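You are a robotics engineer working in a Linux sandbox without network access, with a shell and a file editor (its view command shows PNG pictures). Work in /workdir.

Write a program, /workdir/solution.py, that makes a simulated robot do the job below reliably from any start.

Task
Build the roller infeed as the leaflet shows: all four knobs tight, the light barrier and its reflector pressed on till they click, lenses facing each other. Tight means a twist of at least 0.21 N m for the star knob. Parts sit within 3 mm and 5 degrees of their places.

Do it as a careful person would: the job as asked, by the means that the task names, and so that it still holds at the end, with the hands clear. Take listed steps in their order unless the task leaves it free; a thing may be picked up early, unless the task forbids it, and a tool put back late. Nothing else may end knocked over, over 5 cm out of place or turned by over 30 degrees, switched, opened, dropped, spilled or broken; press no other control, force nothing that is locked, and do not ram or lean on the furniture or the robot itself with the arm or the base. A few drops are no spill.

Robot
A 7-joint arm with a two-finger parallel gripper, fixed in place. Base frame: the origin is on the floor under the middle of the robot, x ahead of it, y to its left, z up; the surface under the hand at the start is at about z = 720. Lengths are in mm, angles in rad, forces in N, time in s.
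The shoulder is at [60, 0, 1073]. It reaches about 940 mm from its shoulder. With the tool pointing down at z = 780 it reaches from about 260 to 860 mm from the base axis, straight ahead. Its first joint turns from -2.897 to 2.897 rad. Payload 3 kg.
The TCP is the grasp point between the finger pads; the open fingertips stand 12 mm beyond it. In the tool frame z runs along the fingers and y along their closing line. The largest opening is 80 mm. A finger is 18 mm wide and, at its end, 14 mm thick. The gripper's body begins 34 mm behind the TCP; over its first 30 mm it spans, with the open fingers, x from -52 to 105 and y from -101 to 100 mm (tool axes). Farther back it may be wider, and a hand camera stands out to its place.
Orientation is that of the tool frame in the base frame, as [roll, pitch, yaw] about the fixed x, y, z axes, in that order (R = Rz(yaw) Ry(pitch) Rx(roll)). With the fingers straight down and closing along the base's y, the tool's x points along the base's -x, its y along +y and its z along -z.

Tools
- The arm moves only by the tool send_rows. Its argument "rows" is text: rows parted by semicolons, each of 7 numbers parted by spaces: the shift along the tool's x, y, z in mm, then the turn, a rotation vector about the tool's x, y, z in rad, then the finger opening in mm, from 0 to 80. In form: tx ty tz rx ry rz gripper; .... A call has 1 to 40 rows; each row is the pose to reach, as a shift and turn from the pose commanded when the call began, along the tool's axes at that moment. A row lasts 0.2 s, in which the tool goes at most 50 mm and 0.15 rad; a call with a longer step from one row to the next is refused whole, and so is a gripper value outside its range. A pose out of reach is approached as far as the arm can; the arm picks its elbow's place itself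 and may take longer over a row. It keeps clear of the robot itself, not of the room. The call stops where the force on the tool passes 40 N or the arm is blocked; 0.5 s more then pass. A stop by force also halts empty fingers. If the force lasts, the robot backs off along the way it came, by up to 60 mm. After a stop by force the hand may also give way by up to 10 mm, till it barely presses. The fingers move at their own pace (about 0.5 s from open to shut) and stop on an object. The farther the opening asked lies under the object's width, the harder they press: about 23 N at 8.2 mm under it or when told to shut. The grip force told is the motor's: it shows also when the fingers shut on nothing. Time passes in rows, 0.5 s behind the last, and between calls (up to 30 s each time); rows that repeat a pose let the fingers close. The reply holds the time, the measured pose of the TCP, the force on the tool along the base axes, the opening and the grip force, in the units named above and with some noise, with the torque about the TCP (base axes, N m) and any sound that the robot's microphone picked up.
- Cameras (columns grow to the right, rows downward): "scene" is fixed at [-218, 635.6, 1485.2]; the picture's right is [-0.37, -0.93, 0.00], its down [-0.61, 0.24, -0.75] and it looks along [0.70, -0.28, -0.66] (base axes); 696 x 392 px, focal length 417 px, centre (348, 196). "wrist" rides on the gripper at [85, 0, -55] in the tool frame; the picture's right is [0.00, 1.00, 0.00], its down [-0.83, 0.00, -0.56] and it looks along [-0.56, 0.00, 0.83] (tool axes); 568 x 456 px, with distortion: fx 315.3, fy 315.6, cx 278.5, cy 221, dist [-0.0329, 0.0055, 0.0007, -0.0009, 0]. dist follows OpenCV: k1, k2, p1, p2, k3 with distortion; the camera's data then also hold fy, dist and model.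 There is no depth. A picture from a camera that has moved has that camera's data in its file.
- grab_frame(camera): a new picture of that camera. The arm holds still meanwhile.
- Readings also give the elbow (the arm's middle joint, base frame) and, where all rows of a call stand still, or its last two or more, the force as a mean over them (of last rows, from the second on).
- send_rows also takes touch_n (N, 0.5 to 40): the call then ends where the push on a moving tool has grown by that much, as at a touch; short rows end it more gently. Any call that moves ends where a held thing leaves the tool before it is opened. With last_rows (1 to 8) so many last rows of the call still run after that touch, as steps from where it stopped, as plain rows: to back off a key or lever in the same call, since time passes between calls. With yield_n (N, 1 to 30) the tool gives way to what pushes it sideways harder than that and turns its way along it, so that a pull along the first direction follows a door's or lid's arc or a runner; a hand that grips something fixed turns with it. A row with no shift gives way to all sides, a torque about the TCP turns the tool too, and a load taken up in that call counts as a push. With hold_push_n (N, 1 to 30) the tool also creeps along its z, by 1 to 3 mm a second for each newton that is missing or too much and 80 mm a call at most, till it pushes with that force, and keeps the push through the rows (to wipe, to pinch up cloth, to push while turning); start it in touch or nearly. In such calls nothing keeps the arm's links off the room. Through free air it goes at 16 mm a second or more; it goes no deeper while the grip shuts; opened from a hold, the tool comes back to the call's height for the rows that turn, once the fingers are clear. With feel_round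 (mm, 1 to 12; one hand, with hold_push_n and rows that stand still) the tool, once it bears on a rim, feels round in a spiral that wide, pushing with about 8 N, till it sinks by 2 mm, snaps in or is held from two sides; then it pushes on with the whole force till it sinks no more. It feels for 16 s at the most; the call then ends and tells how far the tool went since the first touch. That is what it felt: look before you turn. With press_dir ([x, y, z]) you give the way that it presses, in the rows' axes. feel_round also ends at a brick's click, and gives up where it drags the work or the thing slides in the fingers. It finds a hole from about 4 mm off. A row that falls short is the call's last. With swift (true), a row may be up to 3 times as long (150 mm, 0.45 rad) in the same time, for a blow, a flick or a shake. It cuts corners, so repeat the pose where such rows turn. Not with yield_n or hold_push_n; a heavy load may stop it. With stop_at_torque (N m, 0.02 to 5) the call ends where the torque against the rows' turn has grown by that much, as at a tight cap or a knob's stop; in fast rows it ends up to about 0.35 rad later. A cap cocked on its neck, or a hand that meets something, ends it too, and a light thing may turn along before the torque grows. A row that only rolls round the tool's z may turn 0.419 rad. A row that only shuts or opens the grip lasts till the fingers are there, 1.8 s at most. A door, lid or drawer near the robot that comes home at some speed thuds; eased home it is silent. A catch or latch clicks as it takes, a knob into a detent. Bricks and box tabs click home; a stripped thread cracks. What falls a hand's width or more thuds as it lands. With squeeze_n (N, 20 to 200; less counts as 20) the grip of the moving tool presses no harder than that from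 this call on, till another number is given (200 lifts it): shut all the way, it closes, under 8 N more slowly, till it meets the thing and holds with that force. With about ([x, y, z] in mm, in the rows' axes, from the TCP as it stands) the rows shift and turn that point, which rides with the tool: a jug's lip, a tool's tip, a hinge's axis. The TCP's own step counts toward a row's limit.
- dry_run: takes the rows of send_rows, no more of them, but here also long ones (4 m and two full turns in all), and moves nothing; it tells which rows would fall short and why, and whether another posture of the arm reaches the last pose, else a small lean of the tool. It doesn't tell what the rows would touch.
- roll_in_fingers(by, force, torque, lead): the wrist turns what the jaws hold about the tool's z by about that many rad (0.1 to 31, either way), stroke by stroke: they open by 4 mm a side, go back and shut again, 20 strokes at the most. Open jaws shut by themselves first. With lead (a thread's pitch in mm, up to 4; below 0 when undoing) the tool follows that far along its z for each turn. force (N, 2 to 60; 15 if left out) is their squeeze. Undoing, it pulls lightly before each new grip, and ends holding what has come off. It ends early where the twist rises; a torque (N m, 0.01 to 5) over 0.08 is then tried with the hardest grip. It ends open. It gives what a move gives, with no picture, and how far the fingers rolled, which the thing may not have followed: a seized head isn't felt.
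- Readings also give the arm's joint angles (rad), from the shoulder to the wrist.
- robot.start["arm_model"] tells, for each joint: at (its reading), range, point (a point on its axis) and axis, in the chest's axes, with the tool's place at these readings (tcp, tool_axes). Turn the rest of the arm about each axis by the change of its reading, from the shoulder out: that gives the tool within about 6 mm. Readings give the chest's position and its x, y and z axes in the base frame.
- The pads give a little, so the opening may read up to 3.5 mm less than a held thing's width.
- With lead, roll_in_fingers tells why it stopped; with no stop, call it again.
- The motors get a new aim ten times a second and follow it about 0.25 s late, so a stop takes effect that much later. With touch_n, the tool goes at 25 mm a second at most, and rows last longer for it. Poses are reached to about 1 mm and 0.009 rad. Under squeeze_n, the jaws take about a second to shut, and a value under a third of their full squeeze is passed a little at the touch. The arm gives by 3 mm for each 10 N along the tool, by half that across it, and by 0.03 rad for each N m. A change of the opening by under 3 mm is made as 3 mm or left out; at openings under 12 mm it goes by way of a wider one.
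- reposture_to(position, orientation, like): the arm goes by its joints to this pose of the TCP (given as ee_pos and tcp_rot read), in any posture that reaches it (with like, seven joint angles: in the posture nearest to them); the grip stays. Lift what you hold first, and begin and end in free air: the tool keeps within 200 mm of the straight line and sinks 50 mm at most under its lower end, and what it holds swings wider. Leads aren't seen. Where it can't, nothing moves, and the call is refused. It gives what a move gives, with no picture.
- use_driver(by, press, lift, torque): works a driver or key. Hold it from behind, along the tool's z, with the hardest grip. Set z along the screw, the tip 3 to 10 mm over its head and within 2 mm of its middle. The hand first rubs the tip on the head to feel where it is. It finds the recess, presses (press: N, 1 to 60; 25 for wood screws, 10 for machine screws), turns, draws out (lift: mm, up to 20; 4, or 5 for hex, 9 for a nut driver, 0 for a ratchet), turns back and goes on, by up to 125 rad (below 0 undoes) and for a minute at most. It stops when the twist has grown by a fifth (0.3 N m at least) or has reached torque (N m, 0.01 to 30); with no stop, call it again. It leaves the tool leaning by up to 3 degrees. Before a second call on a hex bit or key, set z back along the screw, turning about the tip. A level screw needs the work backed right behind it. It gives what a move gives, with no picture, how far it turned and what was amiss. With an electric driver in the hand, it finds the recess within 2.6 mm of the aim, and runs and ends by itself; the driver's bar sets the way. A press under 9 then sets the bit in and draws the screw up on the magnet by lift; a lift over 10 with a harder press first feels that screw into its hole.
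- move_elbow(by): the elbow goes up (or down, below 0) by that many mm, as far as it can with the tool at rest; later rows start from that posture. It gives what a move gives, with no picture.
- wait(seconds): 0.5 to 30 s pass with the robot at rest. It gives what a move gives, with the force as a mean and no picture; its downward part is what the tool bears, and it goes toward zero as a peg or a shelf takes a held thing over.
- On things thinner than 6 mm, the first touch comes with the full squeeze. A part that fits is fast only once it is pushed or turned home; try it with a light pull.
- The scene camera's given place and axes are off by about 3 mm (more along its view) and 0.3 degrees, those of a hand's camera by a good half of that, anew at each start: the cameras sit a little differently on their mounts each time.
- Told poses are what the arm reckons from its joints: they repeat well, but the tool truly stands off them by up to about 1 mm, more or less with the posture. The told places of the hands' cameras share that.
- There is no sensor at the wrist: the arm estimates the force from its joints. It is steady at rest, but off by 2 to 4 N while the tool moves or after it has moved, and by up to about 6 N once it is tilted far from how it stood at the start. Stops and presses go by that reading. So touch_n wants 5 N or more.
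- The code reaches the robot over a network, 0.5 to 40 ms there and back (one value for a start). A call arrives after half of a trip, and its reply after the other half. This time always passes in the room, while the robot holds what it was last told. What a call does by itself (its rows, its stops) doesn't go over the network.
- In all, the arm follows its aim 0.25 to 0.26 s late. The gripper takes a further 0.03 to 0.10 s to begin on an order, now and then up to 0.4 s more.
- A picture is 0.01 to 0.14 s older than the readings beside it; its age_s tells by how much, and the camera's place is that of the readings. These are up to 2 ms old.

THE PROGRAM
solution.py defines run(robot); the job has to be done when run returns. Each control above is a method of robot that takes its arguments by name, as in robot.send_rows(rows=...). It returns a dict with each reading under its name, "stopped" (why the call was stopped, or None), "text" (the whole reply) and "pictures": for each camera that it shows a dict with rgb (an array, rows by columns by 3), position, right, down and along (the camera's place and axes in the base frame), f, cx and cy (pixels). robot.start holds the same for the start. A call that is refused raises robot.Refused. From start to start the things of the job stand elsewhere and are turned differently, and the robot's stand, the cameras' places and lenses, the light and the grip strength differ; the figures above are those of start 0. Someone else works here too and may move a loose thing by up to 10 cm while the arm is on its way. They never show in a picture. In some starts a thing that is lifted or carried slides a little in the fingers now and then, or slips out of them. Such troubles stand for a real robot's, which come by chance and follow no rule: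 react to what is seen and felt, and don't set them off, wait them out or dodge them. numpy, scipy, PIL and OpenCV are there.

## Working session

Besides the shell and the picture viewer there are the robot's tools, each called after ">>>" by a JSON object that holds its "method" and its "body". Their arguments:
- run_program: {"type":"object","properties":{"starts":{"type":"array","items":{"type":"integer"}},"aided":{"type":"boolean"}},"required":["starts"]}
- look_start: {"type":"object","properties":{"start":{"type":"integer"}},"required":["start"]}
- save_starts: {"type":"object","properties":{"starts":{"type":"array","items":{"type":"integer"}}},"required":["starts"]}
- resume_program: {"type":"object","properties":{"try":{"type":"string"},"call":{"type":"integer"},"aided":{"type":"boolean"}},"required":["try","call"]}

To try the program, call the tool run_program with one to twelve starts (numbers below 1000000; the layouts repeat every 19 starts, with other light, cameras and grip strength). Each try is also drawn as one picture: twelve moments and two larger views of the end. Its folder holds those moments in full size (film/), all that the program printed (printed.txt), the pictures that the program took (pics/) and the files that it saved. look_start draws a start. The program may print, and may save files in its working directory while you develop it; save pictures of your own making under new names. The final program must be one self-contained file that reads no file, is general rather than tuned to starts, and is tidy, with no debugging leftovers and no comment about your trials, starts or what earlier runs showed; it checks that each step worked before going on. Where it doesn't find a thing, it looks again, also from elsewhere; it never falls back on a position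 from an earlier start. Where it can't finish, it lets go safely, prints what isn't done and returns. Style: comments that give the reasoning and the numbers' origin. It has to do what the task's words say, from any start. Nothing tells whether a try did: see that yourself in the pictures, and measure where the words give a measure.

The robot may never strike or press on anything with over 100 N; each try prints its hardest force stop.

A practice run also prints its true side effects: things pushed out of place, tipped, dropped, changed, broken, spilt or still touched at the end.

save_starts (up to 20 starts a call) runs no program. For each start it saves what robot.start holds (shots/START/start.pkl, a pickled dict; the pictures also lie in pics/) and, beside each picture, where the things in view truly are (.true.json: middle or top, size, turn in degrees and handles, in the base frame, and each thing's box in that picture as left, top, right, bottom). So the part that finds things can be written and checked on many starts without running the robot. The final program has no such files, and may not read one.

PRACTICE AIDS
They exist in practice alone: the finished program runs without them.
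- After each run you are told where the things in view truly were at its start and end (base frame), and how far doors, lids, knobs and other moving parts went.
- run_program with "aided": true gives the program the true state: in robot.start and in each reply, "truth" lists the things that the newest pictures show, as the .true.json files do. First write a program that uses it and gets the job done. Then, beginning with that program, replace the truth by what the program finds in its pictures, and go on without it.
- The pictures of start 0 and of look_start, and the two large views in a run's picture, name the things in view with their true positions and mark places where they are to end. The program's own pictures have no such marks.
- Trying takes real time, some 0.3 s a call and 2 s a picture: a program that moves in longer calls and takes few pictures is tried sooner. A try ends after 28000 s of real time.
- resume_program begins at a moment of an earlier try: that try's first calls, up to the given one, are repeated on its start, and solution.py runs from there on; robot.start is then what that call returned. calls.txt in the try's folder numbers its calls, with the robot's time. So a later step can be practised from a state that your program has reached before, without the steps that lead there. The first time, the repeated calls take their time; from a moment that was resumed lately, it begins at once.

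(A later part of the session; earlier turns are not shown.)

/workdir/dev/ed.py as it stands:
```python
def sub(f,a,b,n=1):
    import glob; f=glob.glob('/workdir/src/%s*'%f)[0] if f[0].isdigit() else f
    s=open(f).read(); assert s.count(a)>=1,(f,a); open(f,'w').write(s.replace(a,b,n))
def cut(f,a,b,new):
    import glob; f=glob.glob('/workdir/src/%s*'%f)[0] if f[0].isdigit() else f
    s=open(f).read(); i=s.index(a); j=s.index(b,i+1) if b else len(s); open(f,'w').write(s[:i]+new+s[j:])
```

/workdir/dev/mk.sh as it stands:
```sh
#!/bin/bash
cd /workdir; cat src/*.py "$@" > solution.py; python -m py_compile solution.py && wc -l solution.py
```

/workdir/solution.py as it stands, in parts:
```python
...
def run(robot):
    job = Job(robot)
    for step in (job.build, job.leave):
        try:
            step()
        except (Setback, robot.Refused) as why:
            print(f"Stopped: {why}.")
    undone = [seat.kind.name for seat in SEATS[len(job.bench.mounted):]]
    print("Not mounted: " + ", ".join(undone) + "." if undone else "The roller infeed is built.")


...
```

View /workdir/v/a.png

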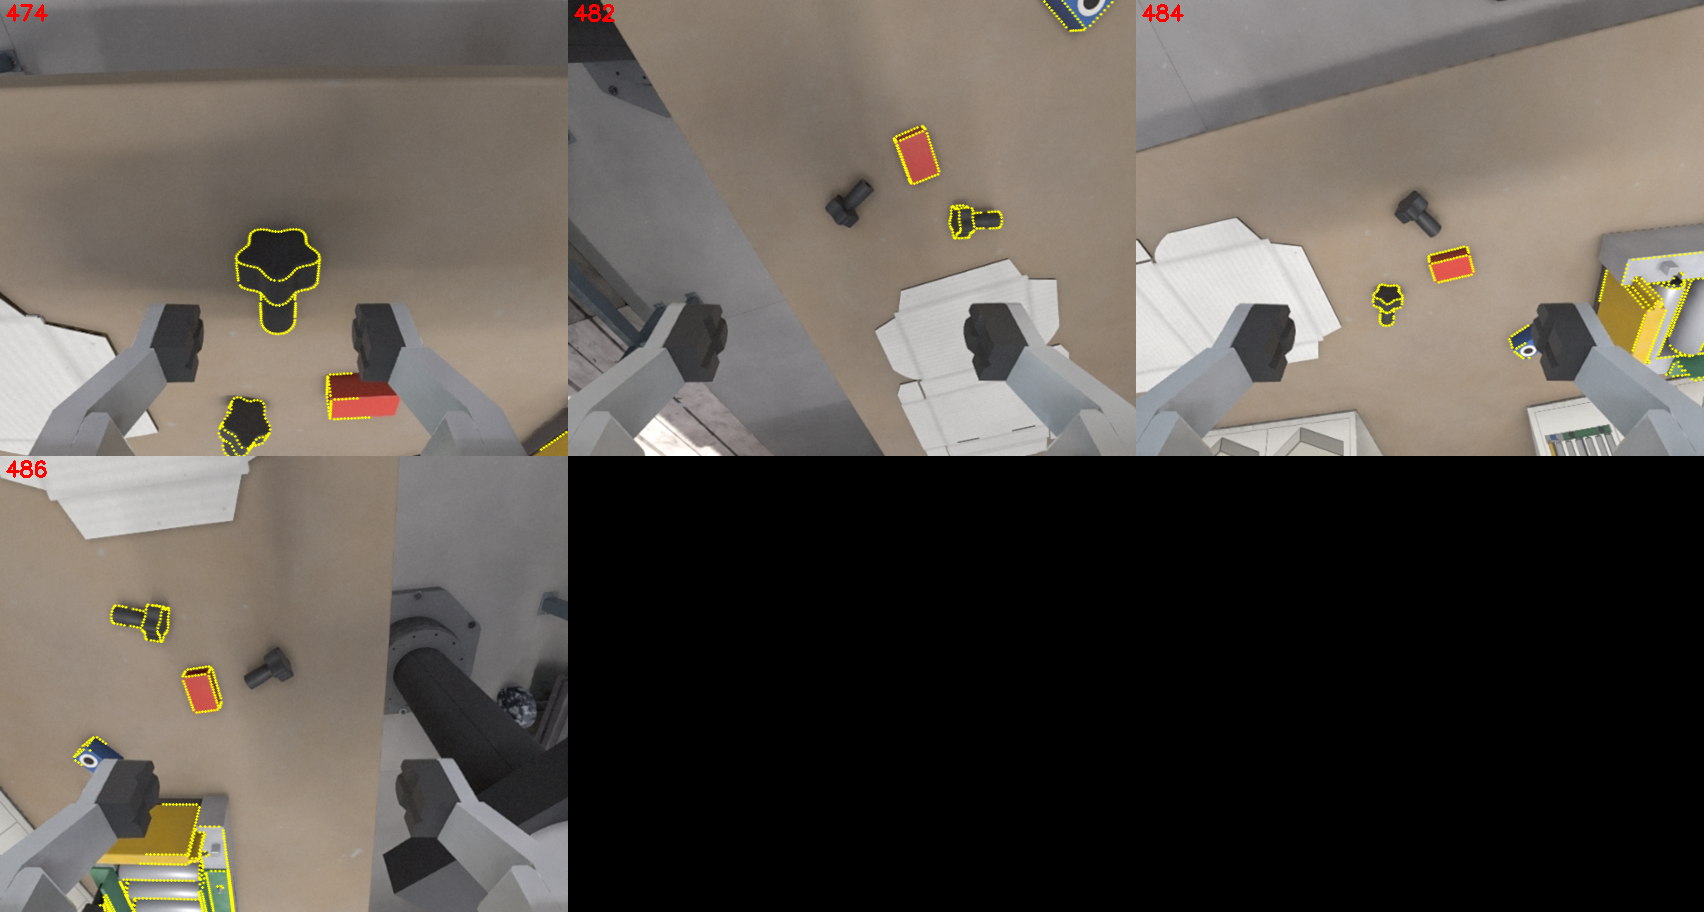

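```bash
cd /workdir; cat src/20_shapes.py src/45_plan.py
```

```text
# ---------------------------------------------------------------------------
# Shapes. Every part is a few prisms, which give its edges, outline and bulk.
# ---------------------------------------------------------------------------

ALONG = {"z": np.eye(4),                         # outline in (x, y)
         "x": pose(axes=np.c_[Y, Z, X]),         # outline in (y, z)
         "y": pose(axes=np.c_[Z, X, Y])}         # outline in (z, x)


class Prism:
    """An outline drawn out from lo to hi along one of the part's axes.

    `edges` names those worth fitting: the "lo" rim, the "hi" rim and the "side" edges.
    A prism that isn't `solid` (a hole's rim) hides nothing.
    """

    def __init__(self, outline, lo, hi, along="z", edges="lo hi side", solid=True):
        xy = np.asarray(outline, float)
        if cross2(xy, np.roll(xy, -1, 0)).sum() < 0:
            xy = xy[::-1]
        self.xy, self.run = xy, np.roll(xy, -1, 0) - xy
        self.lo, self.hi, self.solid, self.T = lo, hi, solid, ALONG[along]
        count, axes = len(xy), self.T[:3, :3]
        self.low, self.high = (np.c_[xy, np.full(count, h)] @ axes.T for h in (lo, hi))
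        side = unit(np.c_[self.run[:, 1], -self.run[:, 0], np.zeros(count)]) @ axes.T
        up, before = np.tile(axes[:, 2], (count, 1)), np.roll(side, 1, 0)
        # Facets that meet at under 45 degrees stand for a curve: they show only as its outline.
        sharp = (side * before).sum(1) < 0.7
        always = np.ones(count, bool)
        kinds = {"lo": (self.low, np.roll(self.low, -1, 0), side, -up, always),
                 "hi": (self.high, np.roll(self.high, -1, 0), side, up, always),
                 "side": (self.low, self.high, side, before, sharp)}
        self.edges = [kinds[name] for name in edges.split()]

    def covers(self, xy):
        """Whether points lie within the outline (by counting crossings)."""
        rise = xy[:, None, 1] - self.xy[:, 1]
        share = rise / np.where(self.run[:, 1] == 0, 1e-12, self.run[:, 1])
        spans = (rise < 0) != (rise < self.run[:, 1])
        return (spans & (xy[:, None, 0] < self.xy[:, 0] + share * self.run[:, 0])).sum(1) % 2 == 1

    def hides(self, points, eye):
        """Whether the prism stands between the points and the eye."""
        p, d = points @ self.T[:3, :3], (eye - points) @ self.T[:3, :3]
        to = self.xy - p[:, None, :2]
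        slant = cross2(d[:, None, :2], self.run) + 1e-12
        t, share = cross2(to, self.run) / slant, cross2(to, d[:, None, :2]) / slant
        height = p[:, None, 2] + t * d[:, None, 2]
        hit = ((t > 0) & (t < 1) & (share >= 0) & (share <= 1)
               & (height > self.lo) & (height < self.hi)).any(1)
        for cap in (self.lo, self.hi):
            t = (cap - p[:, 2]) / (d[:, 2] + 1e-12)
            hit |= (t > 0) & (t < 1) & self.covers(p[:, :2] + t[:, None] * d[:, :2])
        return hit

    def distance(self, points):
        """Distance from the prism's surface, below zero inside."""
        p = points @ self.T[:3, :3]
        to = p[:, None, :2] - self.xy
        share = np.clip((to * self.run).sum(2) / (self.run ** 2).sum(1), 0, 1)
        across = np.linalg.norm(to - share[..., None] * self.run, axis=2).min(1)
        across = np.where(self.covers(p[:, :2]), -across, across)
        along = np.maximum(self.lo - p[:, 2], p[:, 2] - self.hi)
        outside = np.hypot(np.maximum(across, 0), np.maximum(along, 0))
        return outside + np.minimum(np.maximum(across, along), 0)

    def skin(self, pitch):
        """Points all over the surface, no farther apart than the pitch."""
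        rim = np.vstack([spaced(a, a + run, pitch)[:-1] for a, run in zip(self.xy, self.run)])
        cap = np.array(list(itertools.product(*(spaced(a.min(), a.max(), pitch) for a in self.xy.T))))
        cap = cap[self.covers(cap)]
        layers = [*((rim, h) for h in spaced(self.lo, self.hi, pitch)), (cap, self.lo), (cap, self.hi)]
        return apply(self.T, np.vstack([np.c_[xy, np.full(len(xy), h)] for xy, h in layers]))


def rectangle(a0, a1, b0, b1):
    return [(a0, b0), (a1, b0), (a1, b1), (a0, b1)]


def circle(radius, a=0.0, b=0.0, facets=36):
    angle = np.arange(facets) * 2 * np.pi / facets
    return np.c_[a + radius * np.cos(angle), b + radius * np.sin(angle)]


def box(x0, x1, y0, y1, z0, z1, **options):
    return Prism(rectangle(x0, x1, y0, y1), z0, z1, **options)


class Shape:
    """A part's prisms and the name of its colour (see COLOURS)."""

    def __init__(self, colour, *prisms, middle=None):
        self.colour = colour
        self.solids = [p for p in prisms if p.solid]
        self.corners = np.vstack([np.r_[p.low, p.high] for p in self.solids])
        self.middle = (self.corners.min(0) + self.corners.max(0)) / 2 if middle is None else np.array(middle)
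        self.radius = np.linalg.norm(self.corners - self.middle, axis=1).max()
        groups = [group for p in prisms for group in p.edges]
        self.edges = [np.concatenate(column) for column in zip(*groups)]

    def hides(self, points, eye):
        hit = np.zeros(len(points), bool)
        ray = unit(eye - points)
        near = np.linalg.norm(np.cross(self.middle - points, ray), axis=1) < self.radius
        for prism in self.solids if near.any() else ():
            hit[near] |= prism.hides(points[near], eye)
        return hit

    def distance(self, points):
        return np.min([p.distance(points) for p in self.solids], axis=0)

    def apart(self, T, U):
        """How far the shape at T sticks out of the shape at U."""
        return self.distance(apply(inverse(U) @ T, self.corners[::len(self.corners) // 48 + 1])).max()

    def overlaps(self, T, other, U, share=0.12):
        """Whether the shape at T has that share of its bulk in common with another at U."""
        points = apply(inverse(U) @ T, self.probes[0])
        near = ((points > other.corners.min(0) - 1) & (points < other.corners.max(0) + 1)).all(1)
        return near.mean() > share and (other.distance(points[near]) < 0.5).sum() > share * len(points)

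    @functools.cache
    def skin(self, pitch):
        return np.vstack([p.skin(pitch) for p in self.solids])

    def probes(self):
        """Random points in the shape and in a shell round it, to compare with what is seen."""
        low, high = self.corners.min(0) - 8, self.corners.max(0) + 8
        points = np.random.default_rng(0).uniform(low, high, (6000, 3))
        distance = self.distance(points)
        return points[distance < -0.5][:80], points[(distance > 3) & (distance < 8)][:160]

    def edge_points(self, eye, step):
        """Points on the edges that the eye sees, with each edge's direction and outward side."""
        a, b, one, other, sharp = self.edges
        sees_one, sees_other = (((eye - a) * n).sum(1) > 0 for n in (one, other))
        keep = (sees_one != sees_other) | (sees_one & sharp)
        a, run, out = a[keep], (b - a)[keep], unit(one + other)[keep]
        # Even spacing along all the edges, end to end.
        length = np.linalg.norm(run, axis=1)
        ends = np.cumsum(length)
        at = np.arange(step / 2, ends[-1], step) if len(ends) else np.zeros(0)
        k = np.searchsorted(ends, at)
        back = ends[k] - at
        points = a[k] + run[k] * (1 - back / length[k])[:, None]
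        # Corners are rounded in the pictures: stay off the ends of straight edges.
        margin = np.where(length[k] > 5, np.minimum(step / 2, length[k] / 4), 0)
        good = (back >= margin) & (length[k] - back >= margin)
        good &= ~self.hides(points + 0.15 * out[k], eye)
        return points[good], unit(run[k])[good], out[k][good]


def hidden(points, eye, things):
    """Which points lie behind one of these (shape, pose)."""
    hit = np.zeros(len(points), bool)
    for shape, T in things:
        back = inverse(T)
        hit |= shape.hides(apply(back, points), apply(back, eye))
    return hit


class Assembly:
    """Several (shape, pose) whose edges are fitted as one shape's. The first carries the others."""

    def __init__(self, members):
        self.members, self.middle, self.probes = members, members[0][0].middle, members[0][0].probes

    def edge_points(self, eye, step):
        found = []
        for k, (shape, T) in enumerate(self.members):
            points, run, out = shape.edge_points(apply(inverse(T), eye), step)
            points, run, out = apply(T, points), run @ T[:3, :3].T, out @ T[:3, :3].T
            seen = ~hidden(points + 0.6 * out, eye, self.members[:k] + self.members[k + 1:])
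            found.append((points[seen], run[seen], out[seen]))
        return map(np.concatenate, zip(*found))


# ---------------------------------------------------------------------------
# Planning: where the hand has room, how to hold a part, and where to set it down for a new hold.
# ---------------------------------------------------------------------------

class Relief:
    """The heights of the fixed things and of some (shape, pose), and the room that they leave."""

    def __init__(self, fixed, things, linkage, margin):
        self.linkage, self.margin, self.fixed, self.tight = linkage, margin, fixed, fixed.copy()
        for shape, T in things:
            points = apply(T, shape.skin(1.4))
            np.maximum.at(self.tight, cells(points), points[:, 2] - TABLE)
        self.roomy, self.wide = grown(self.tight, margin), grown(self.tight, LINK_RADIUS)

    @staticmethod
    def room(heights, points):
        return (points[:, 2] - TABLE - heights[cells(points)]).min(initial=np.inf)

    def body_room(self, tool):
        """The room under the hand beyond the margin. Its rounded edges give it 3 mm more than BODY."""
        return self.room(self.roomy, apply(tool, BODY.skin(10))) + 3 - self.margin

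    def finger_room(self, tool, gap, margin):
        return self.room(self.tight, apply(tool, fingers(round(gap), margin).skin(3)))

    def arm_room(self, joints):
        return self.room(self.wide, self.linkage.wrist(joints)) - LINK_RADIUS

    def standoff(self, tool, gap):
        """How far back along its z the hand must be to go straight up or down past all things."""
        for by in HOVER + np.arange(0, 80, 10):
            back = tool @ shift(z=-by)
            if self.finger_room(back, gap, 5) > 0 and self.body_room(back) > 0:
                return by
        return HOVER

    def handiest(self, spots, point):
        """The spots in order: near the point, at an easy reach, and with nothing high round them.

        The fixed things count more, and from farther off, as stereo gives their heights only roughly.
        """
        stretch = (np.abs(np.linalg.norm(spots - SHOULDER[:2], axis=1) - 520) - 100).clip(0)
        crowding = (2 * self.wide + 10 * grown(self.fixed.clip(0, 50), 60))[cells(spots)]
        return spots[np.argsort(np.linalg.norm(spots - point[:2], axis=1) + 4 * stretch + crowding)]

    def admits(self, tool):
        """Whether the arm reaches this pose, with room for all but the fingers."""
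        joints = self.linkage.posture(tool) if self.body_room(tool) > 0 else None
        return joints is not None and self.arm_room(joints) > 0

    def way(self, start, goal, gap, load):
        """Poses from start to goal, raised over what lies between. `load` is held: points in the tool's axes.

        They keep low, since a part that falls from higher up bounces and rolls farther.
        """
        hand, poses = np.vstack([BODY.skin(10), fingers(round(gap), 2).skin(6)]), sweep(start, goal, 10, 0.06)
        need = np.array([max(15 - self.room(self.roomy, apply(T, hand)), 6 - self.room(self.roomy, apply(T, load)), 0)
                         for T in poses])
        apart = np.abs(np.subtract.outer(*[np.arange(len(poses))] * 2))
        lift = (need - 8 * (apart - 3).clip(0)).max(1)  # ramps, level for 3 steps since rows cut corners
        return [start, *(shift(z=up) @ T for up, T in zip(lift, poses)), goal]


# The tool's pose in the part's axes: as it comes to take the part, and once the jaws are shut.
Hold = collections.namedtuple("Hold", "coming pose width cost firm")
# One carry: the openings to take the part and to let it go, its pose then, and whether that is its seat.
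Move = collections.namedtuple("Move", "hold take goal leave seated")
# How much wider than the part the jaws open, and the margin asked for round the fingers then.
# The last is for the rollers, whose gaps are barely wider than a finger.
SLACKS = ((16, 2), (10, 0), (6, -3))
MARGINS = (8, 4, 0)  # round the hand's body; the narrow ones serve only where nothing else does
MOST_LEAN = 1.1  # beyond it the hand's plug comes down on the bench


@functools.cache
def holds_of(kind):
    """Every pinch, from both sides, at every 15 degrees about its closing line, and at every depth."""
    holds = []
    for pinch, side, step, slant in itertools.product(kind.pinches, (1, -1), range(24), kind.slants):
        y, z = side * pinch.across, X if abs(pinch.across[2]) > 0.9 else -Z
        T, leaned = pose(pinch.point, np.c_[np.cross(y, z), y, z]), turn(Y * step * HALF / 12)
        holds += [Hold(*(U @ leaned @ shift(z=-short) for U in (T @ turn(X * slant), T)),
                       pinch.width, pinch.cost + short / 8, pinch.firm) for short in pinch.shorts]
    return holds


def carried(kind, hold):
    """Points on a held part in the tool's axes, also where it would come to if it slid and tipped on the pads."""
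    held, tip = apply(inverse(hold.pose), kind.shape.skin(6)), 0.25 if hold.firm else 0.6
    return np.vstack([held, *(apply(turn(Y * angle) @ shift(z=8), held) for angle in (tip, -tip))])


@functools.cache
def clears_part(kind, index):
    """Whether the open hand keeps off the part that it is to hold."""
    hold = holds_of(kind)[index]
    points = apply(inverse(hold.pose), kind.shape.skin(6))
    return min(BODY.distance(points).min() - 3, fingers(round(hold.width) + 5).distance(points).min()) > 0


def awkwardness(tools, widths, most_lean):
    """A cost for each pose of the tool; infinite where it leans too far, is out of reach or meets the bench.

    Slanted fingers may start nearer to the bench, as the lower one rises while it shuts.
    """
    up, height = tools[:, 2, :3], tools[:, 2, 3] - TABLE
    lean, slant = np.arccos(-up[:, 2].clip(-1, 1)), np.abs(up[:, 1])
    tips = height + 12.5 * up[:, 2] - 9 * np.abs(up[:, 0]) - (widths / 2 + 15) * slant
    body = height + (up @ BODY.corners.T).min(1)
    fine = (lean < most_lean) & (slant < 0.65) & (tips > 2.4 - 8 * slant) & (body > 6) & within_reach(tools)
    return np.where(fine, 1.5 * lean + 3 * slant, np.inf)


def twists(tools):
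    """About how far the last joint stands from mid-range at each pose of the tool."""
    out = tools[:, :2, 3] - SHOULDER[:2]
    return wrap(np.arctan2(tools[:, 1, 1], tools[:, 0, 1]) - np.arctan2(out[:, 1], out[:, 0]) - QUARTER - MID_HEADING)


class Planner:
    """Finds the next carry that brings one part nearer to its seat.

    Where the part lies and at its seat, the hand must do with `relief`. Stopovers are a free choice,
    so they have to leave `ample` room.
    """

    def __init__(self, seat, frame, relief, ample, spots, blocked):
        self.kind, self.frame, self.spots, self.blocked = seat.kind, frame, spots, blocked
        self.relief, self.ample = relief, ample
        self.seats = [frame @ seat.pose @ twin for twin in seat.kind.twins]
        self.takes = {}  # the opening, or None, for each pose of the part and hold that has been tried
        self.dead_ends = set()  # stopovers from which no plan leads on
        self.patience = 4000  # poses to test. A plan takes a few hundred, but a vain search grows 600-fold a stopover

    def opening(self, tool, width, relief):
        """The widest opening with which the hand can come to this pose round a part, or None."""
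        self.patience -= 1
        if among(tool, self.blocked) or relief.finger_room(tool, width + 1, -3) < 0:  # the jaws must shut freely
            return None
        back = tool @ shift(z=-HOVER)
        for slack, margin in SLACKS:
            gap = min(width + slack, 80)
            if min(relief.finger_room(U, gap, margin) for U in (tool, back)) > 0.5:
                return gap if relief.admits(tool) and relief.admits(back) else None
        return None

    def options(self, T, goals, seating, relief, held):
        """(hold, opening, goal) for the holds that can take the part at T, the cheapest first."""
        holds = [held] if held else holds_of(self.kind)
        comings, poses, widths, costs, _ = map(np.array, zip(*holds))
        most_lean = self.kind.lean if seating else MOST_LEAN
        costs = costs / 2 + [awkwardness(goal @ poses, widths, most_lean) for goal in goals]
        if not held:
            costs += awkwardness(T @ comings, widths, MOST_LEAN) + 0.05 * np.abs(twists(T @ comings))
        if seating:
            costs += [0.1 * np.abs(twists(goal @ poses) - twists(T @ poses)) for goal in goals]

        for flat in np.argsort(costs, axis=None, kind="stable")[:np.isfinite(costs).sum()]:
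            k, index = divmod(flat, len(holds))
            key = T.tobytes(), index
            if not held and key not in self.takes:
                gap = self.opening(T @ comings[index], widths[index], relief)
                self.takes[key] = gap if gap and clears_part(self.kind, index) else None
            if held or self.takes[key]:
                yield holds[index], None if held else self.takes[key], goals[k]

    def stopovers(self, T, rest, hold):
        """Poses on free spots in which the part rests that way: the handiest and least turned first."""
        if self.kind is STOP and abs(rest[2, 1]) > 0.9:
            yield from self.leanings(rest)
            return
        yaw = bearing((T @ hold.pose)[:3, 1]) - bearing((rest @ hold.pose)[:3, 1])
        skin, used = self.kind.shape.skin(6), []
        for spot in self.ample.handiest(self.spots, T[:3, 3])[:120]:
            if all(np.linalg.norm(spot - other) > 50 for other in used):  # one next to those would do no better
                poses = [shift(*spot) @ turn(Z * (yaw + swing)) @ rest
                         for swing in sorted(np.radians(np.arange(-150, 181, 30)), key=abs)]
                poses = [U for U in poses if not self.ample.roomy[cells(apply(U, skin))].any()]
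                used += [spot] * (len(poses) > 6)
                yield from poses

    def leanings(self, rest):
        """On its narrow tongue the end stop would topple, so it is leaned on the side of the frame."""
        tilt = 0.04  # just short of tipping it, as the smooth tongue slides out under a steeper lean
        foot = FRAME.corners[:, 1].max() + STOP.shape.corners[:, 0].max() + tilt * BEAM_TOP
        for x, side, way in itertools.product((0, 40, -40, 80, -80, 120, -120), (0, HALF), (QUARTER, -QUARTER)):
            T = self.frame @ turn(Z * side) @ shift(x, foot)
            U = T @ turn(X * tilt) @ turn(Z * (way - bearing(rest[:3, 0]))) @ shift(z=-TABLE) @ rest
            if Relief.room(self.ample.tight, apply(U, STOP.shape.skin(3)) + 3 * T[:3, 1]) > -2:
                yield U

    def plan(self, T, stops, relief, held=None):
        """The first carry of a way to the seat with so many stopovers, or None. The hand may have a hold already."""
        if self.patience < 0:
            return None
        if stops == 0:
            for hold, take, goal in self.options(T, self.seats, True, relief, held):
                if leave := self.opening(goal @ hold.pose, hold.width, self.relief):
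                    return Move(hold, take, goal, leave, True)
            return None
        rests = {tuple((rest.pose @ twin)[2].round(2)): shift(z=TABLE) @ rest.pose @ twin
                 for rest in self.kind.rests if rest.stops < stops for twin in self.kind.twins}
        tried = set()  # attitudes of the hand on the part, each with a rest; another depth seldom does better
        for hold, take, rest in self.options(T, list(rests.values()), False, relief, held):
            attitude = tuple(np.r_[hold.coming[:3, :3].ravel(), rest[2, :3]].round(2))
            if attitude not in tried:
                tried.add(attitude)
                free = ((U, self.opening(U @ hold.pose, hold.width, self.ample)) for U in self.stopovers(T, rest, hold))
                for goal, leave in itertools.islice(((U, gap) for U, gap in free if gap), 60):
                    if (goal.tobytes(), stops) not in self.dead_ends and self.plan(goal, stops - 1, self.ample):
                        return Move(hold, take, goal, leave, False)
                    self.dead_ends.add((goal.tobytes(), stops))
            if len(tried) == 10 or self.patience < 0:
                break
        return None
```

```bash
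cd /workdir; dev/mk.sh; grep -nE "open\(|pickle|truth|import |print\(|start [0-9]|trial|layout|run [0-9]" solution.py; python -m pyflakes solution.py 2>&1 | head; awk 'length>120' solution.py
```

```text
2304 solution.py
18:import collections
19:import contextlib
20:import functools
21:import itertools
23:import cv2
24:import numpy as np
25:from scipy import ndimage
26:from scipy.spatial.transform import Rotation
1865:                print(f"{seat.kind.name}: {why}")
2302:            print(f"Stopped: {why}.")
2304:    print("Not mounted: " + ", ".join(undone) + "." if undone else "The roller infeed is built.")
python3.13: No module named pyflakes
```

```bash
cd /workdir; grep -l "Traceback\|Error" runs/04*/printed.txt runs/05*/printed.txt; cat > /tmp/e.py <<'EOF'
from ed import *
sub('60','''        except (Setback, robot.Refused) as why:
            print(f"Stopped: {why}.")''','''        except Exception as why:  # whatever ends the work, the hand must still let go and get clear
            print(f"Stopped: {why}.")''')
EOF
cd dev; PYTHONPATH=.:$PYTHONPATH python /tmp/e.py; cd ..; dev/mk.sh; tail -12 solution.py; cp solution.py solution_final_a.py; md5sum solution.py
```

```text
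runs/046_start123/printed.txt
runs/050_start151/printed.txt
2304 solution.py
        self.bench.travel(aloft(radial(arm.aim[:3, 3])))


def run(robot):
    job = Job(robot)
    for step in (job.build, job.leave):
        try:
            step()
        except Exception as why:  # whatever ends the work, the hand must still let go and get clear
            print(f"Stopped: {why}.")
    undone = [seat.kind.name for seat in SEATS[len(job.bench.mounted):]]
    print("Not mounted: " + ", ".join(undone) + "." if undone else "The roller infeed is built.")
b1742857be36de81786b2f75dc2b39f6  solution.py
```

```bash
cd /workdir; tail -12 runs/046_start123/printed.txt | cut -c1-200; tail -5 runs/050_start151/printed.txt | cut -c1-200
```

```text
  File "solution.py", line 1853, in choose
    if planned := self.plan(fallen, seat) or self.plan(parts, seat):
                                             ~~~~~~~~~^^^^^^^^^^^^^
  File "solution.py", line 2254, in wrapped
    P.log(name, short(a), '->', short(r), (short(fits[n0:][:1] + fits[n0:][-1:]) + 'x%d' % (len(fits) - n0)) if len(fits) > n0 else '', after(self, a, r, before) if after else ''); del fits[:]
    ~~~~~^^^^^^^^^^^^^^^^^^^^^^^^^^^^^^^^^^^^^^^^^^^^^^^^^^^^^^^^^^^^^^^^^^^^^^^^^^^^^^^^^^^^^^^^^^^^^^^^^^^^^^^^^^^^^^^^^^^^^^^^^^^^^^^^^^^^^^^^^^^^^^^^^^^^^^^^^^^^^^^^^^^^^^^^^^
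  File "solution.py", line 2205, in log
    if time.time() - s.t0 > 2400: raise TimeoutError('watchdog')
                                  ^^^^^^^^^^^^^^^^^^^^^^^^^^^^^^
TimeoutError: watchdog

calls 257 real 3307 sim 435 {'grab': 50, 'send': 130, 'repo': 6}
    if time.time() - s.t0 > 2400: raise TimeoutError('watchdog')
                                  ^^^^^^^^^^^^^^^^^^^^^^^^^^^^^^
TimeoutError: watchdog

calls 269 real 7818 sim 481 {'grab': 49, 'send': 194, 'repo': 3}
```

>>> {"method": "run_program", "body": {"starts": [1000,1001,1002,1003,1004,1005,1006], "aided": false}}

```text
start 1000: the program ran to its end; ended at 1696 s after 826 calls; force stops 0; side effects: none; picture: runs/055_start1000/film.png
truly, at the start (base frame, mm): roller frame middle [554.0, 433.0, 748.0], turned -42.0 degrees; roller middle [218.0, 448.0, 741.0], turned 46.0 degrees; roller middle [253.0, 484.0, 741.0], turned 46.0 degrees; roller middle [288.0, 520.0, 741.0], turned 46.0 degrees; roller middle [323.0, 555.0, 741.0], turned 46.0 degrees; roller middle [358.0, 591.0, 741.0], turned 46.0 degrees; roller middle [393.0, 627.0, 741.0], turned 46.0 degrees; guide rail middle [474.0, 267.0, 734.0], turned -48.0 degrees; guide rail middle [346.0, 266.0, 734.0], turned 137.0 degrees; end stop middle [791.0, 185.0, 753.0], turned -144.0 degrees; star knob middle [590.0, 115.0, 735.0], turned 23.0 degrees; star knob middle [602.0, 46.0, 735.0], turned -139.0 degrees; star knob middle [633.0, 205.0, 735.0], turned -64.0 degrees; star knob middle [717.0, 304.0, 735.0], turned 32.0 degrees; light barrier middle [688.0, 245.0, 730.0], turned 16.0 degrees; reflector middle [700.0, 137.0, 728.0], turned 144.0 degrees
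truly, at the end (base frame, mm): roller frame middle [554.0, 433.0, 748.0], turned -42.0 degrees; roller middle [631.0, 365.0, 757.0], turned -42.0 degrees; roller middle [595.0, 396.0, 757.0], turned -42.0 degrees; roller middle [560.0, 428.0, 757.0], turned -42.0 degrees; roller middle [525.0, 460.0, 757.0], turned -42.0 degrees; roller middle [455.0, 523.0, 757.0], turned -42.0 degrees; roller middle [490.0, 491.0, 757.0], turned -42.0 degrees; guide rail middle [575.0, 514.0, 780.0], turned -42.0 degrees; guide rail middle [476.0, 404.0, 780.0], turned 138.0 degrees; end stop middle [659.0, 338.0, 765.0], turned -42.0 degrees; star knob middle [525.0, 354.0, 791.0], turned -171.0 degrees; star knob middle [523.0, 563.0, 791.0], turned -158.0 degrees; star knob middle [628.0, 468.0, 791.0], turned -135.0 degrees; star knob middle [421.0, 450.0, 791.0], turned 97.0 degrees; light barrier middle [589.0, 295.0, 787.0], turned -42.0 degrees; reflector middle [695.0, 412.0, 787.0], turned -42.0 degrees
star knob: the part slipped out of the fingers
star knob: the part slipped out of the fingers
star knob: it isn't where it was
The roller infeed is built.

start 1001: the program ran to its end; ended at 1576 s after 802 calls; force stops 0; side effects: none; picture: runs/055_start1001/film.png
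truly, at the start (base frame, mm): roller frame middle [497.0, 300.0, 748.0], turned -44.0 degrees; roller middle [152.0, 279.0, 735.0], turned 63.0 degrees; roller middle [188.0, 397.0, 741.0], turned 36.0 degrees; roller middle [228.0, 426.0, 741.0], turned 36.0 degrees; roller middle [269.0, 455.0, 741.0], turned 36.0 degrees; roller middle [310.0, 485.0, 741.0], turned 36.0 degrees; roller middle [431.0, 600.0, 735.0], turned -159.0 degrees; guide rail middle [386.0, 218.0, 734.0], turned -46.0 degrees; guide rail middle [380.0, 143.0, 734.0], turned 133.0 degrees; end stop middle [595.0, 22.0, 753.0], turned -85.0 degrees; star knob middle [709.0, -44.0, 735.0], turned 71.0 degrees; star knob middle [778.0, 123.0, 735.0], turned -122.0 degrees; star knob middle [770.0, 262.0, 735.0], turned -30.0 degrees; star knob middle [626.0, 131.0, 735.0], turned -78.0 degrees; light barrier middle [499.0, -14.0, 730.0], turned 25.0 degrees; reflector middle [697.0, 189.0, 728.0], turned 167.0 degrees
truly, at the end (base frame, mm): roller frame middle [497.0, 300.0, 748.0], turned -44.0 degrees; roller middle [536.0, 261.0, 757.0], turned -44.0 degrees; roller middle [503.0, 295.0, 757.0], turned -44.0 degrees; roller middle [469.0, 328.0, 757.0], turned -44.0 degrees; roller middle [435.0, 361.0, 757.0], turned -44.0 degrees; roller middle [401.0, 393.0, 757.0], turned -44.0 degrees; roller middle [569.0, 228.0, 757.0], turned -44.0 degrees; guide rail middle [418.0, 275.0, 780.0], turned 136.0 degrees; guide rail middle [520.0, 381.0, 780.0], turned -44.0 degrees; end stop middle [597.0, 201.0, 765.0], turned -44.0 degrees; star knob middle [473.0, 432.0, 791.0], turned 20.0 degrees; star knob middle [465.0, 223.0, 791.0], turned 143.0 degrees; star knob middle [364.0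, 320.0, 791.0], turned -125.0 degrees; star knob middle [572.0, 333.0, 791.0], turned -175.0 degrees; light barrier middle [526.0, 161.0, 787.0], turned -44.0 degrees; reflector middle [636.0, 274.0, 787.0], turned -44.0 degrees
star knob: it isn't where it was
The roller infeed is built.

start 1002: the program ran to its end; ended at 1430 s after 708 calls; force stops 0; side effects: none; picture: runs/055_start1002/film.png
truly, at the start (base frame, mm): roller frame middle [460.0, 493.0, 748.0], turned -47.0 degrees; roller middle [144.0, 542.0, 741.0], turned 48.0 degrees; roller middle [177.0, 579.0, 741.0], turned 48.0 degrees; roller middle [210.0, 616.0, 741.0], turned 48.0 degrees; roller middle [243.0, 654.0, 741.0], turned 48.0 degrees; roller middle [277.0, 691.0, 741.0], turned 48.0 degrees; roller middle [310.0, 728.0, 741.0], turned 48.0 degrees; guide rail middle [342.0, 403.0, 734.0], turned -50.0 degrees; guide rail middle [327.0, 307.0, 734.0], turned 136.0 degrees; end stop middle [728.0, 360.0, 753.0], turned 17.0 degrees; star knob middle [620.0, 348.0, 735.0], turned -134.0 degrees; star knob middle [566.0, 178.0, 735.0], turned -66.0 degrees; star knob middle [729.0, 189.0, 735.0], turned -172.0 degrees; star knob middle [495.0, 157.0, 735.0], turned -55.0 degrees; light barrier middle [595.0, 261.0, 730.0], turned 33.0 degrees; reflector middle [461.0, 277.0, 728.0], turned 33.0 degrees
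truly, at the end (base frame, mm): roller frame middle [460.0, 493.0, 748.0], turned -47.0 degrees; roller middle [530.0, 419.0, 757.0], turned -47.0 degrees; roller middle [498.0, 454.0, 757.0], turned -47.0 degrees; roller middle [464.0, 487.0, 757.0], turned -47.0 degrees; roller middle [401.0, 555.0, 757.0], turned -47.0 degrees; roller middle [368.0, 590.0, 757.0], turned -47.0 degrees; roller middle [433.0, 521.0, 757.0], turned -47.0 degrees; guide rail middle [486.0, 572.0, 780.0], turned -47.0 degrees; guide rail middle [379.0, 471.0, 780.0], turned 133.0 degrees; end stop middle [556.0, 391.0, 765.0], turned -47.0 degrees; star knob middle [442.0, 626.0, 791.0], turned 2.0 degrees; star knob middle [536.0, 523.0, 791.0], turned -155.0 degrees; star knob middle [426.0, 418.0, 791.0], turned 62.0 degrees; star knob middle [328.0, 519.0, 791.0], turned -104.0 degrees; light barrier middle [484.0, 353.0, 787.0], turned -47.0 degrees; reflector middle [598.0, 462.0, 787.0], turned -47.0 degrees
The roller infeed is built.

start 1003: the program ran to its end; ended at 1933 s after 954 calls; force stops 1, the hardest at 40 N; side effects: none; picture: runs/055_start1003/film.png
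truly, at the start (base frame, mm): roller frame middle [450.0, 450.0, 748.0], turned -44.0 degrees; roller middle [75.0, 492.0, 741.0], turned 38.0 degrees; roller middle [114.0, 523.0, 741.0], turned 38.0 degrees; roller middle [153.0, 554.0, 741.0], turned 38.0 degrees; roller middle [193.0, 585.0, 741.0], turned 38.0 degrees; roller middle [345.0, 696.0, 735.0], turned 27.0 degrees; roller middle [271.0, 646.0, 741.0], turned 38.0 degrees; guide rail middle [311.0, 385.0, 734.0], turned -50.0 degrees; guide rail middle [243.0, 343.0, 734.0], turned -43.0 degrees; end stop middle [586.0, 202.0, 753.0], turned 155.0 degrees; star knob middle [515.0, 233.0, 735.0], turned -99.0 degrees; star knob middle [397.0, 218.0, 735.0], turned 166.0 degrees; star knob middle [656.0, 155.0, 735.0], turned 41.0 degrees; star knob middle [553.0, 73.0, 735.0], turned 91.0 degrees; light barrier middle [717.0, 314.0, 730.0], turned 57.0 degrees; reflector middle [494.0, 119.0, 728.0], turned 93.0 degrees
truly, at the end (base frame, mm): roller frame middle [449.0, 450.0, 748.0], turned -44.0 degrees; roller middle [524.0, 380.0, 757.0], turned -43.0 degrees; roller middle [489.0, 412.0, 757.0], turned -44.0 degrees; roller middle [455.0, 445.0, 757.0], turned -44.0 degrees; roller middle [421.0, 478.0, 757.0], turned -44.0 degrees; roller middle [387.0, 510.0, 757.0], turned -44.0 degrees; roller middle [353.0, 543.0, 757.0], turned -44.0 degrees; guide rail middle [473.0, 531.0, 780.0], turned -44.0 degrees; guide rail middle [369.0, 425.0, 780.0], turned 136.0 degrees; end stop middle [550.0, 353.0, 765.0], turned 136.0 degrees; star knob middle [524.0, 484.0, 791.0], turned -162.0 degrees; star knob middle [317.0, 470.0, 791.0], turned -109.0 degrees; star knob middle [420.0, 373.0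, 791.0], turned -19.0 degrees; star knob middle [424.0, 583.0, 791.0], turned 65.0 degrees; light barrier middle [480.0, 312.0, 787.0], turned -44.0 degrees; reflector middle [589.0, 426.0, 787.0], turned -44.0 degrees
guide rail: the part slipped out of the fingers
guide rail: the hand has no room to take it
guide rail: the hand has no room to take it
guide rail: the jaws didn't close on it as they should
guide rail: the hand has no room to take it
guide rail: the jaws didn't close on it as they should
guide rail: the hand has no room to take it
guide rail: the hand has no room to take it
guide rail: the hand has no room to take it
guide rail: it didn't go home
The roller infeed is built.

start 1004: the program ran to its end; ended at 1706 s after 834 calls; force stops 0; side effects: none; picture: runs/055_start1004/film.png
truly, at the start (base frame, mm): roller frame middle [492.0, 477.0, 748.0], turned -41.0 degrees; roller middle [108.0, 508.0, 735.0], turned -143.0 degrees; roller middle [195.0, 591.0, 741.0], turned 39.0 degrees; roller middle [234.0, 622.0, 741.0], turned 39.0 degrees; roller middle [273.0, 654.0, 741.0], turned 39.0 degrees; roller middle [312.0, 685.0, 741.0], turned 39.0 degrees; roller middle [350.0, 717.0, 741.0], turned 39.0 degrees; guide rail middle [336.0, 422.0, 734.0], turned -40.0 degrees; guide rail middle [286.0, 350.0, 734.0], turned 131.0 degrees; end stop middle [647.0, 329.0, 753.0], turned 134.0 degrees; star knob middle [436.0, 201.0, 735.0], turned -44.0 degrees; star knob middle [530.0, 145.0, 735.0], turned 179.0 degrees; star knob middle [579.0, 209.0, 735.0], turned -22.0 degrees; star knob middle [604.0, 96.0, 735.0], turned 34.0 degrees; light barrier middle [497.0, 272.0, 730.0], turned -92.0 degrees; reflector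 middle [678.0, 227.0, 728.0], turned -76.0 degrees
truly, at the end (base frame, mm): roller frame middle [491.0, 477.0, 748.0], turned -41.0 degrees; roller middle [533.0, 442.0, 757.0], turned 139.0 degrees; roller middle [497.0, 472.0, 757.0], turned -41.0 degrees; roller middle [462.0, 504.0, 757.0], turned -41.0 degrees; roller middle [426.0, 533.0, 757.0], turned -41.0 degrees; roller middle [390.0, 564.0, 757.0], turned -41.0 degrees; roller middle [570.0, 411.0, 757.0], turned 140.0 degrees; guide rail middle [510.0, 559.0, 780.0], turned -41.0 degrees; guide rail middle [413.0, 446.0, 780.0], turned 139.0 degrees; end stop middle [599.0, 385.0, 765.0], turned 140.0 degrees; star knob middle [459.0, 606.0, 791.0], turned -40.0 degrees; star knob middle [565.0, 514.0, 791.0], turned -88.0 degrees; star knob middle [358.0, 489.0, 791.0], turned -74.0 degrees; star knob middle [466.0, 399.0, 791.0], turned 55.0 degrees; light barrier middle [530.0, 340.0, 787.0], turned -41.0 degrees; reflector middle [632.0, 460.0, 787.0], turned -40.0 degrees
roller: how it sits in the fingers can't be told
roller: how it sits in the fingers can't be told
light barrier: it didn't stay as it was set down
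The roller infeed is built.

start 1005: the program ran to its end; ended at 1899 s after 1106 calls; force stops 0; side effects: none; picture: runs/055_start1005/film.png
truly, at the start (base frame, mm): roller frame middle [447.0, 403.0, 748.0], turned -49.0 degrees; roller middle [183.0, 351.0, 735.0], turned 136.0 degrees; roller middle [120.0, 444.0, 741.0], turned 51.0 degrees; roller middle [151.0, 482.0, 741.0], turned 51.0 degrees; roller middle [183.0, 521.0, 741.0], turned 51.0 degrees; roller middle [215.0, 560.0, 741.0], turned 51.0 degrees; roller middle [352.0, 719.0, 735.0], turned 175.0 degrees; guide rail middle [390.0, 200.0, 734.0], turned -44.0 degrees; guide rail middle [292.0, 222.0, 734.0], turned 134.0 degrees; end stop middle [617.0, 222.0, 753.0], turned 89.0 degrees; star knob middle [581.0, 50.0, 735.0], turned -3.0 degrees; star knob middle [532.0, 169.0, 735.0], turned 71.0 degrees; star knob middle [701.0, 144.0, 735.0], turned -73.0 degrees; star knob middle [498.0, -4.0, 735.0], turned 131.0 degrees; light barrier middle [782.0, 234.0, 730.0], turned -157.0 degrees; reflector middle [382.0, 66.0, 728.0], turned -46.0 degrees
truly, at the end (base frame, mm): roller frame middle [447.0, 403.0, 748.0], turned -49.0 degrees; roller middle [422.0, 433.0, 757.0], turned 131.0 degrees; roller middle [482.0, 361.0, 757.0], turned -49.0 degrees; roller middle [452.0, 397.0, 757.0], turned -49.0 degrees; roller middle [390.0, 468.0, 757.0], turned -49.0 degrees; roller middle [359.0, 504.0, 757.0], turned -49.0 degrees; roller middle [514.0, 325.0, 757.0], turned 131.0 degrees; guide rail middle [478.0, 481.0, 780.0], turned -49.0 degrees; guide rail middle [366.0, 384.0, 780.0], turned 131.0 degrees; end stop middle [540.0, 297.0, 765.0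], turned 131.0 degrees; star knob middle [408.0, 328.0, 791.0], turned -163.0 degrees; star knob middle [317.0, 434.0, 791.0], turned -72.0 degrees; star knob middle [432.0, 537.0, 791.0], turned 128.0 degrees; star knob middle [526.0, 431.0, 791.0], turned 70.0 degrees; light barrier middle [465.0, 262.0, 787.0], turned -49.0 degrees; reflector middle [584.0, 366.0, 787.0], turned -49.0 degrees
star knob: the part slipped out of the fingers
reflector: the part slipped out of the fingers
The roller infeed is built.

start 1006: the program ran to its end; ended at 1489 s after 752 calls; force stops 0; side effects: none; picture: runs/055_start1006/film.png
truly, at the start (base frame, mm): roller frame middle [577.0, 399.0, 748.0], turned -48.0 degrees; roller middle [243.0, 408.0, 741.0], turned 44.0 degrees; roller middle [278.0, 443.0, 741.0], turned 44.0 degrees; roller middle [314.0, 478.0, 741.0], turned 44.0 degrees; roller middle [350.0, 513.0, 741.0], turned 44.0 degrees; roller middle [386.0, 548.0, 741.0], turned 44.0 degrees; roller middle [425.0, 740.0, 735.0], turned -84.0 degrees; guide rail middle [460.0, 292.0, 734.0], turned -42.0 degrees; guide rail middle [421.0, 234.0, 734.0], turned 140.0 degrees; end stop middle [882.0, 271.0, 753.0], turned -155.0 degrees; star knob middle [641.0, 0.0, 735.0], turned -149.0 degrees; star knob middle [665.0, 85.0, 735.0], turned 93.0 degrees; star knob middle [761.0, 248.0, 735.0], turned 20.0 degrees; star knob middle [578.0, 172.0, 735.0], turned 16.0 degrees; light barrier middle [761.0, 146.0, 730.0], turned 112.0 degrees; reflector middle [782.0, 24.0, 728.0], turned -40.0 degrees
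truly, at the end (base frame, mm): roller frame middle [577.0, 398.0, 748.0], turned -48.0 degrees; roller middle [613.0, 358.0, 757.0], turned -48.0 degrees; roller middle [581.0, 393.0, 757.0], turned -48.0 degrees; roller middle [550.0, 428.0, 757.0], turned -48.0 degrees; roller middle [518.0, 463.0, 757.0], turned -48.0 degrees; roller middle [487.0, 497.0, 757.0], turned -48.0 degrees; roller middle [646.0, 324.0, 757.0], turned -48.0 degrees; guide rail middle [606.0, 478.0, 780.0], turned -48.0 degrees; guide rail middle [496.0, 378.0, 780.0], turned 132.0 degrees; end stop middle [671.0, 294.0, 765.0], turned 133.0 degrees; star knob middle [654.0, 427.0, 791.0], turned -169.0 degrees; star knob middle [559.0, 530.0, 791.0], turned -120.0 degrees; star knob middle [540.0, 322.0, 791.0], turned -135.0 degrees; star knob middle [445.0, 426.0, 791.0], turned -120.0 degrees; light barrier middle [598.0, 258.0, 787.0], turned -48.0 degrees; reflector middle [715.0, 365.0, 787.0], turned -48.0 degrees
The roller infeed is built.
```

```bash
cd /workdir; md5sum solution.py solution_final_a.py; ls runs | tail -9; ls runs/055_start1003 runs/055_start1003/film; ls runs/055_start1003/pics | tail -6; head -5 runs/055_start1003/calls.txt | cut -c1-250; tail -3 runs/055_start1003/calls.txt | cut -c1-250
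```

```text
b1742857be36de81786b2f75dc2b39f6  solution.py
b1742857be36de81786b2f75dc2b39f6  solution_final_a.py
054_start163
054_start164
055_start1000
055_start1001
055_start1002
055_start1003
055_start1004
055_start1005
055_start1006
runs/055_start1003:
calls.txt
film
film.png
pics
printed.txt
solution.py

runs/055_start1003/film:
00_0s.png
01_56s.png
02_122s.png
03_197s.png
04_319s.png
05_442s.png
06_697s.png
07_913s.png
08_1123s.png
09_1389s.png
10_1627s.png
11_1933s.png
991_wrist.json
991_wrist.png
996_wrist.json
996_wrist.png
999_wrist.json
999_wrist.png
1 0.0 s grab_frame
2 4.0 s send_rows
3 4.0 s grab_frame
4 4.9 s send_rows
5 4.9 s grab_frame
952 1926.7 s send_rows
953 1926.7 s grab_frame
954 1933.2 s send_rows
```

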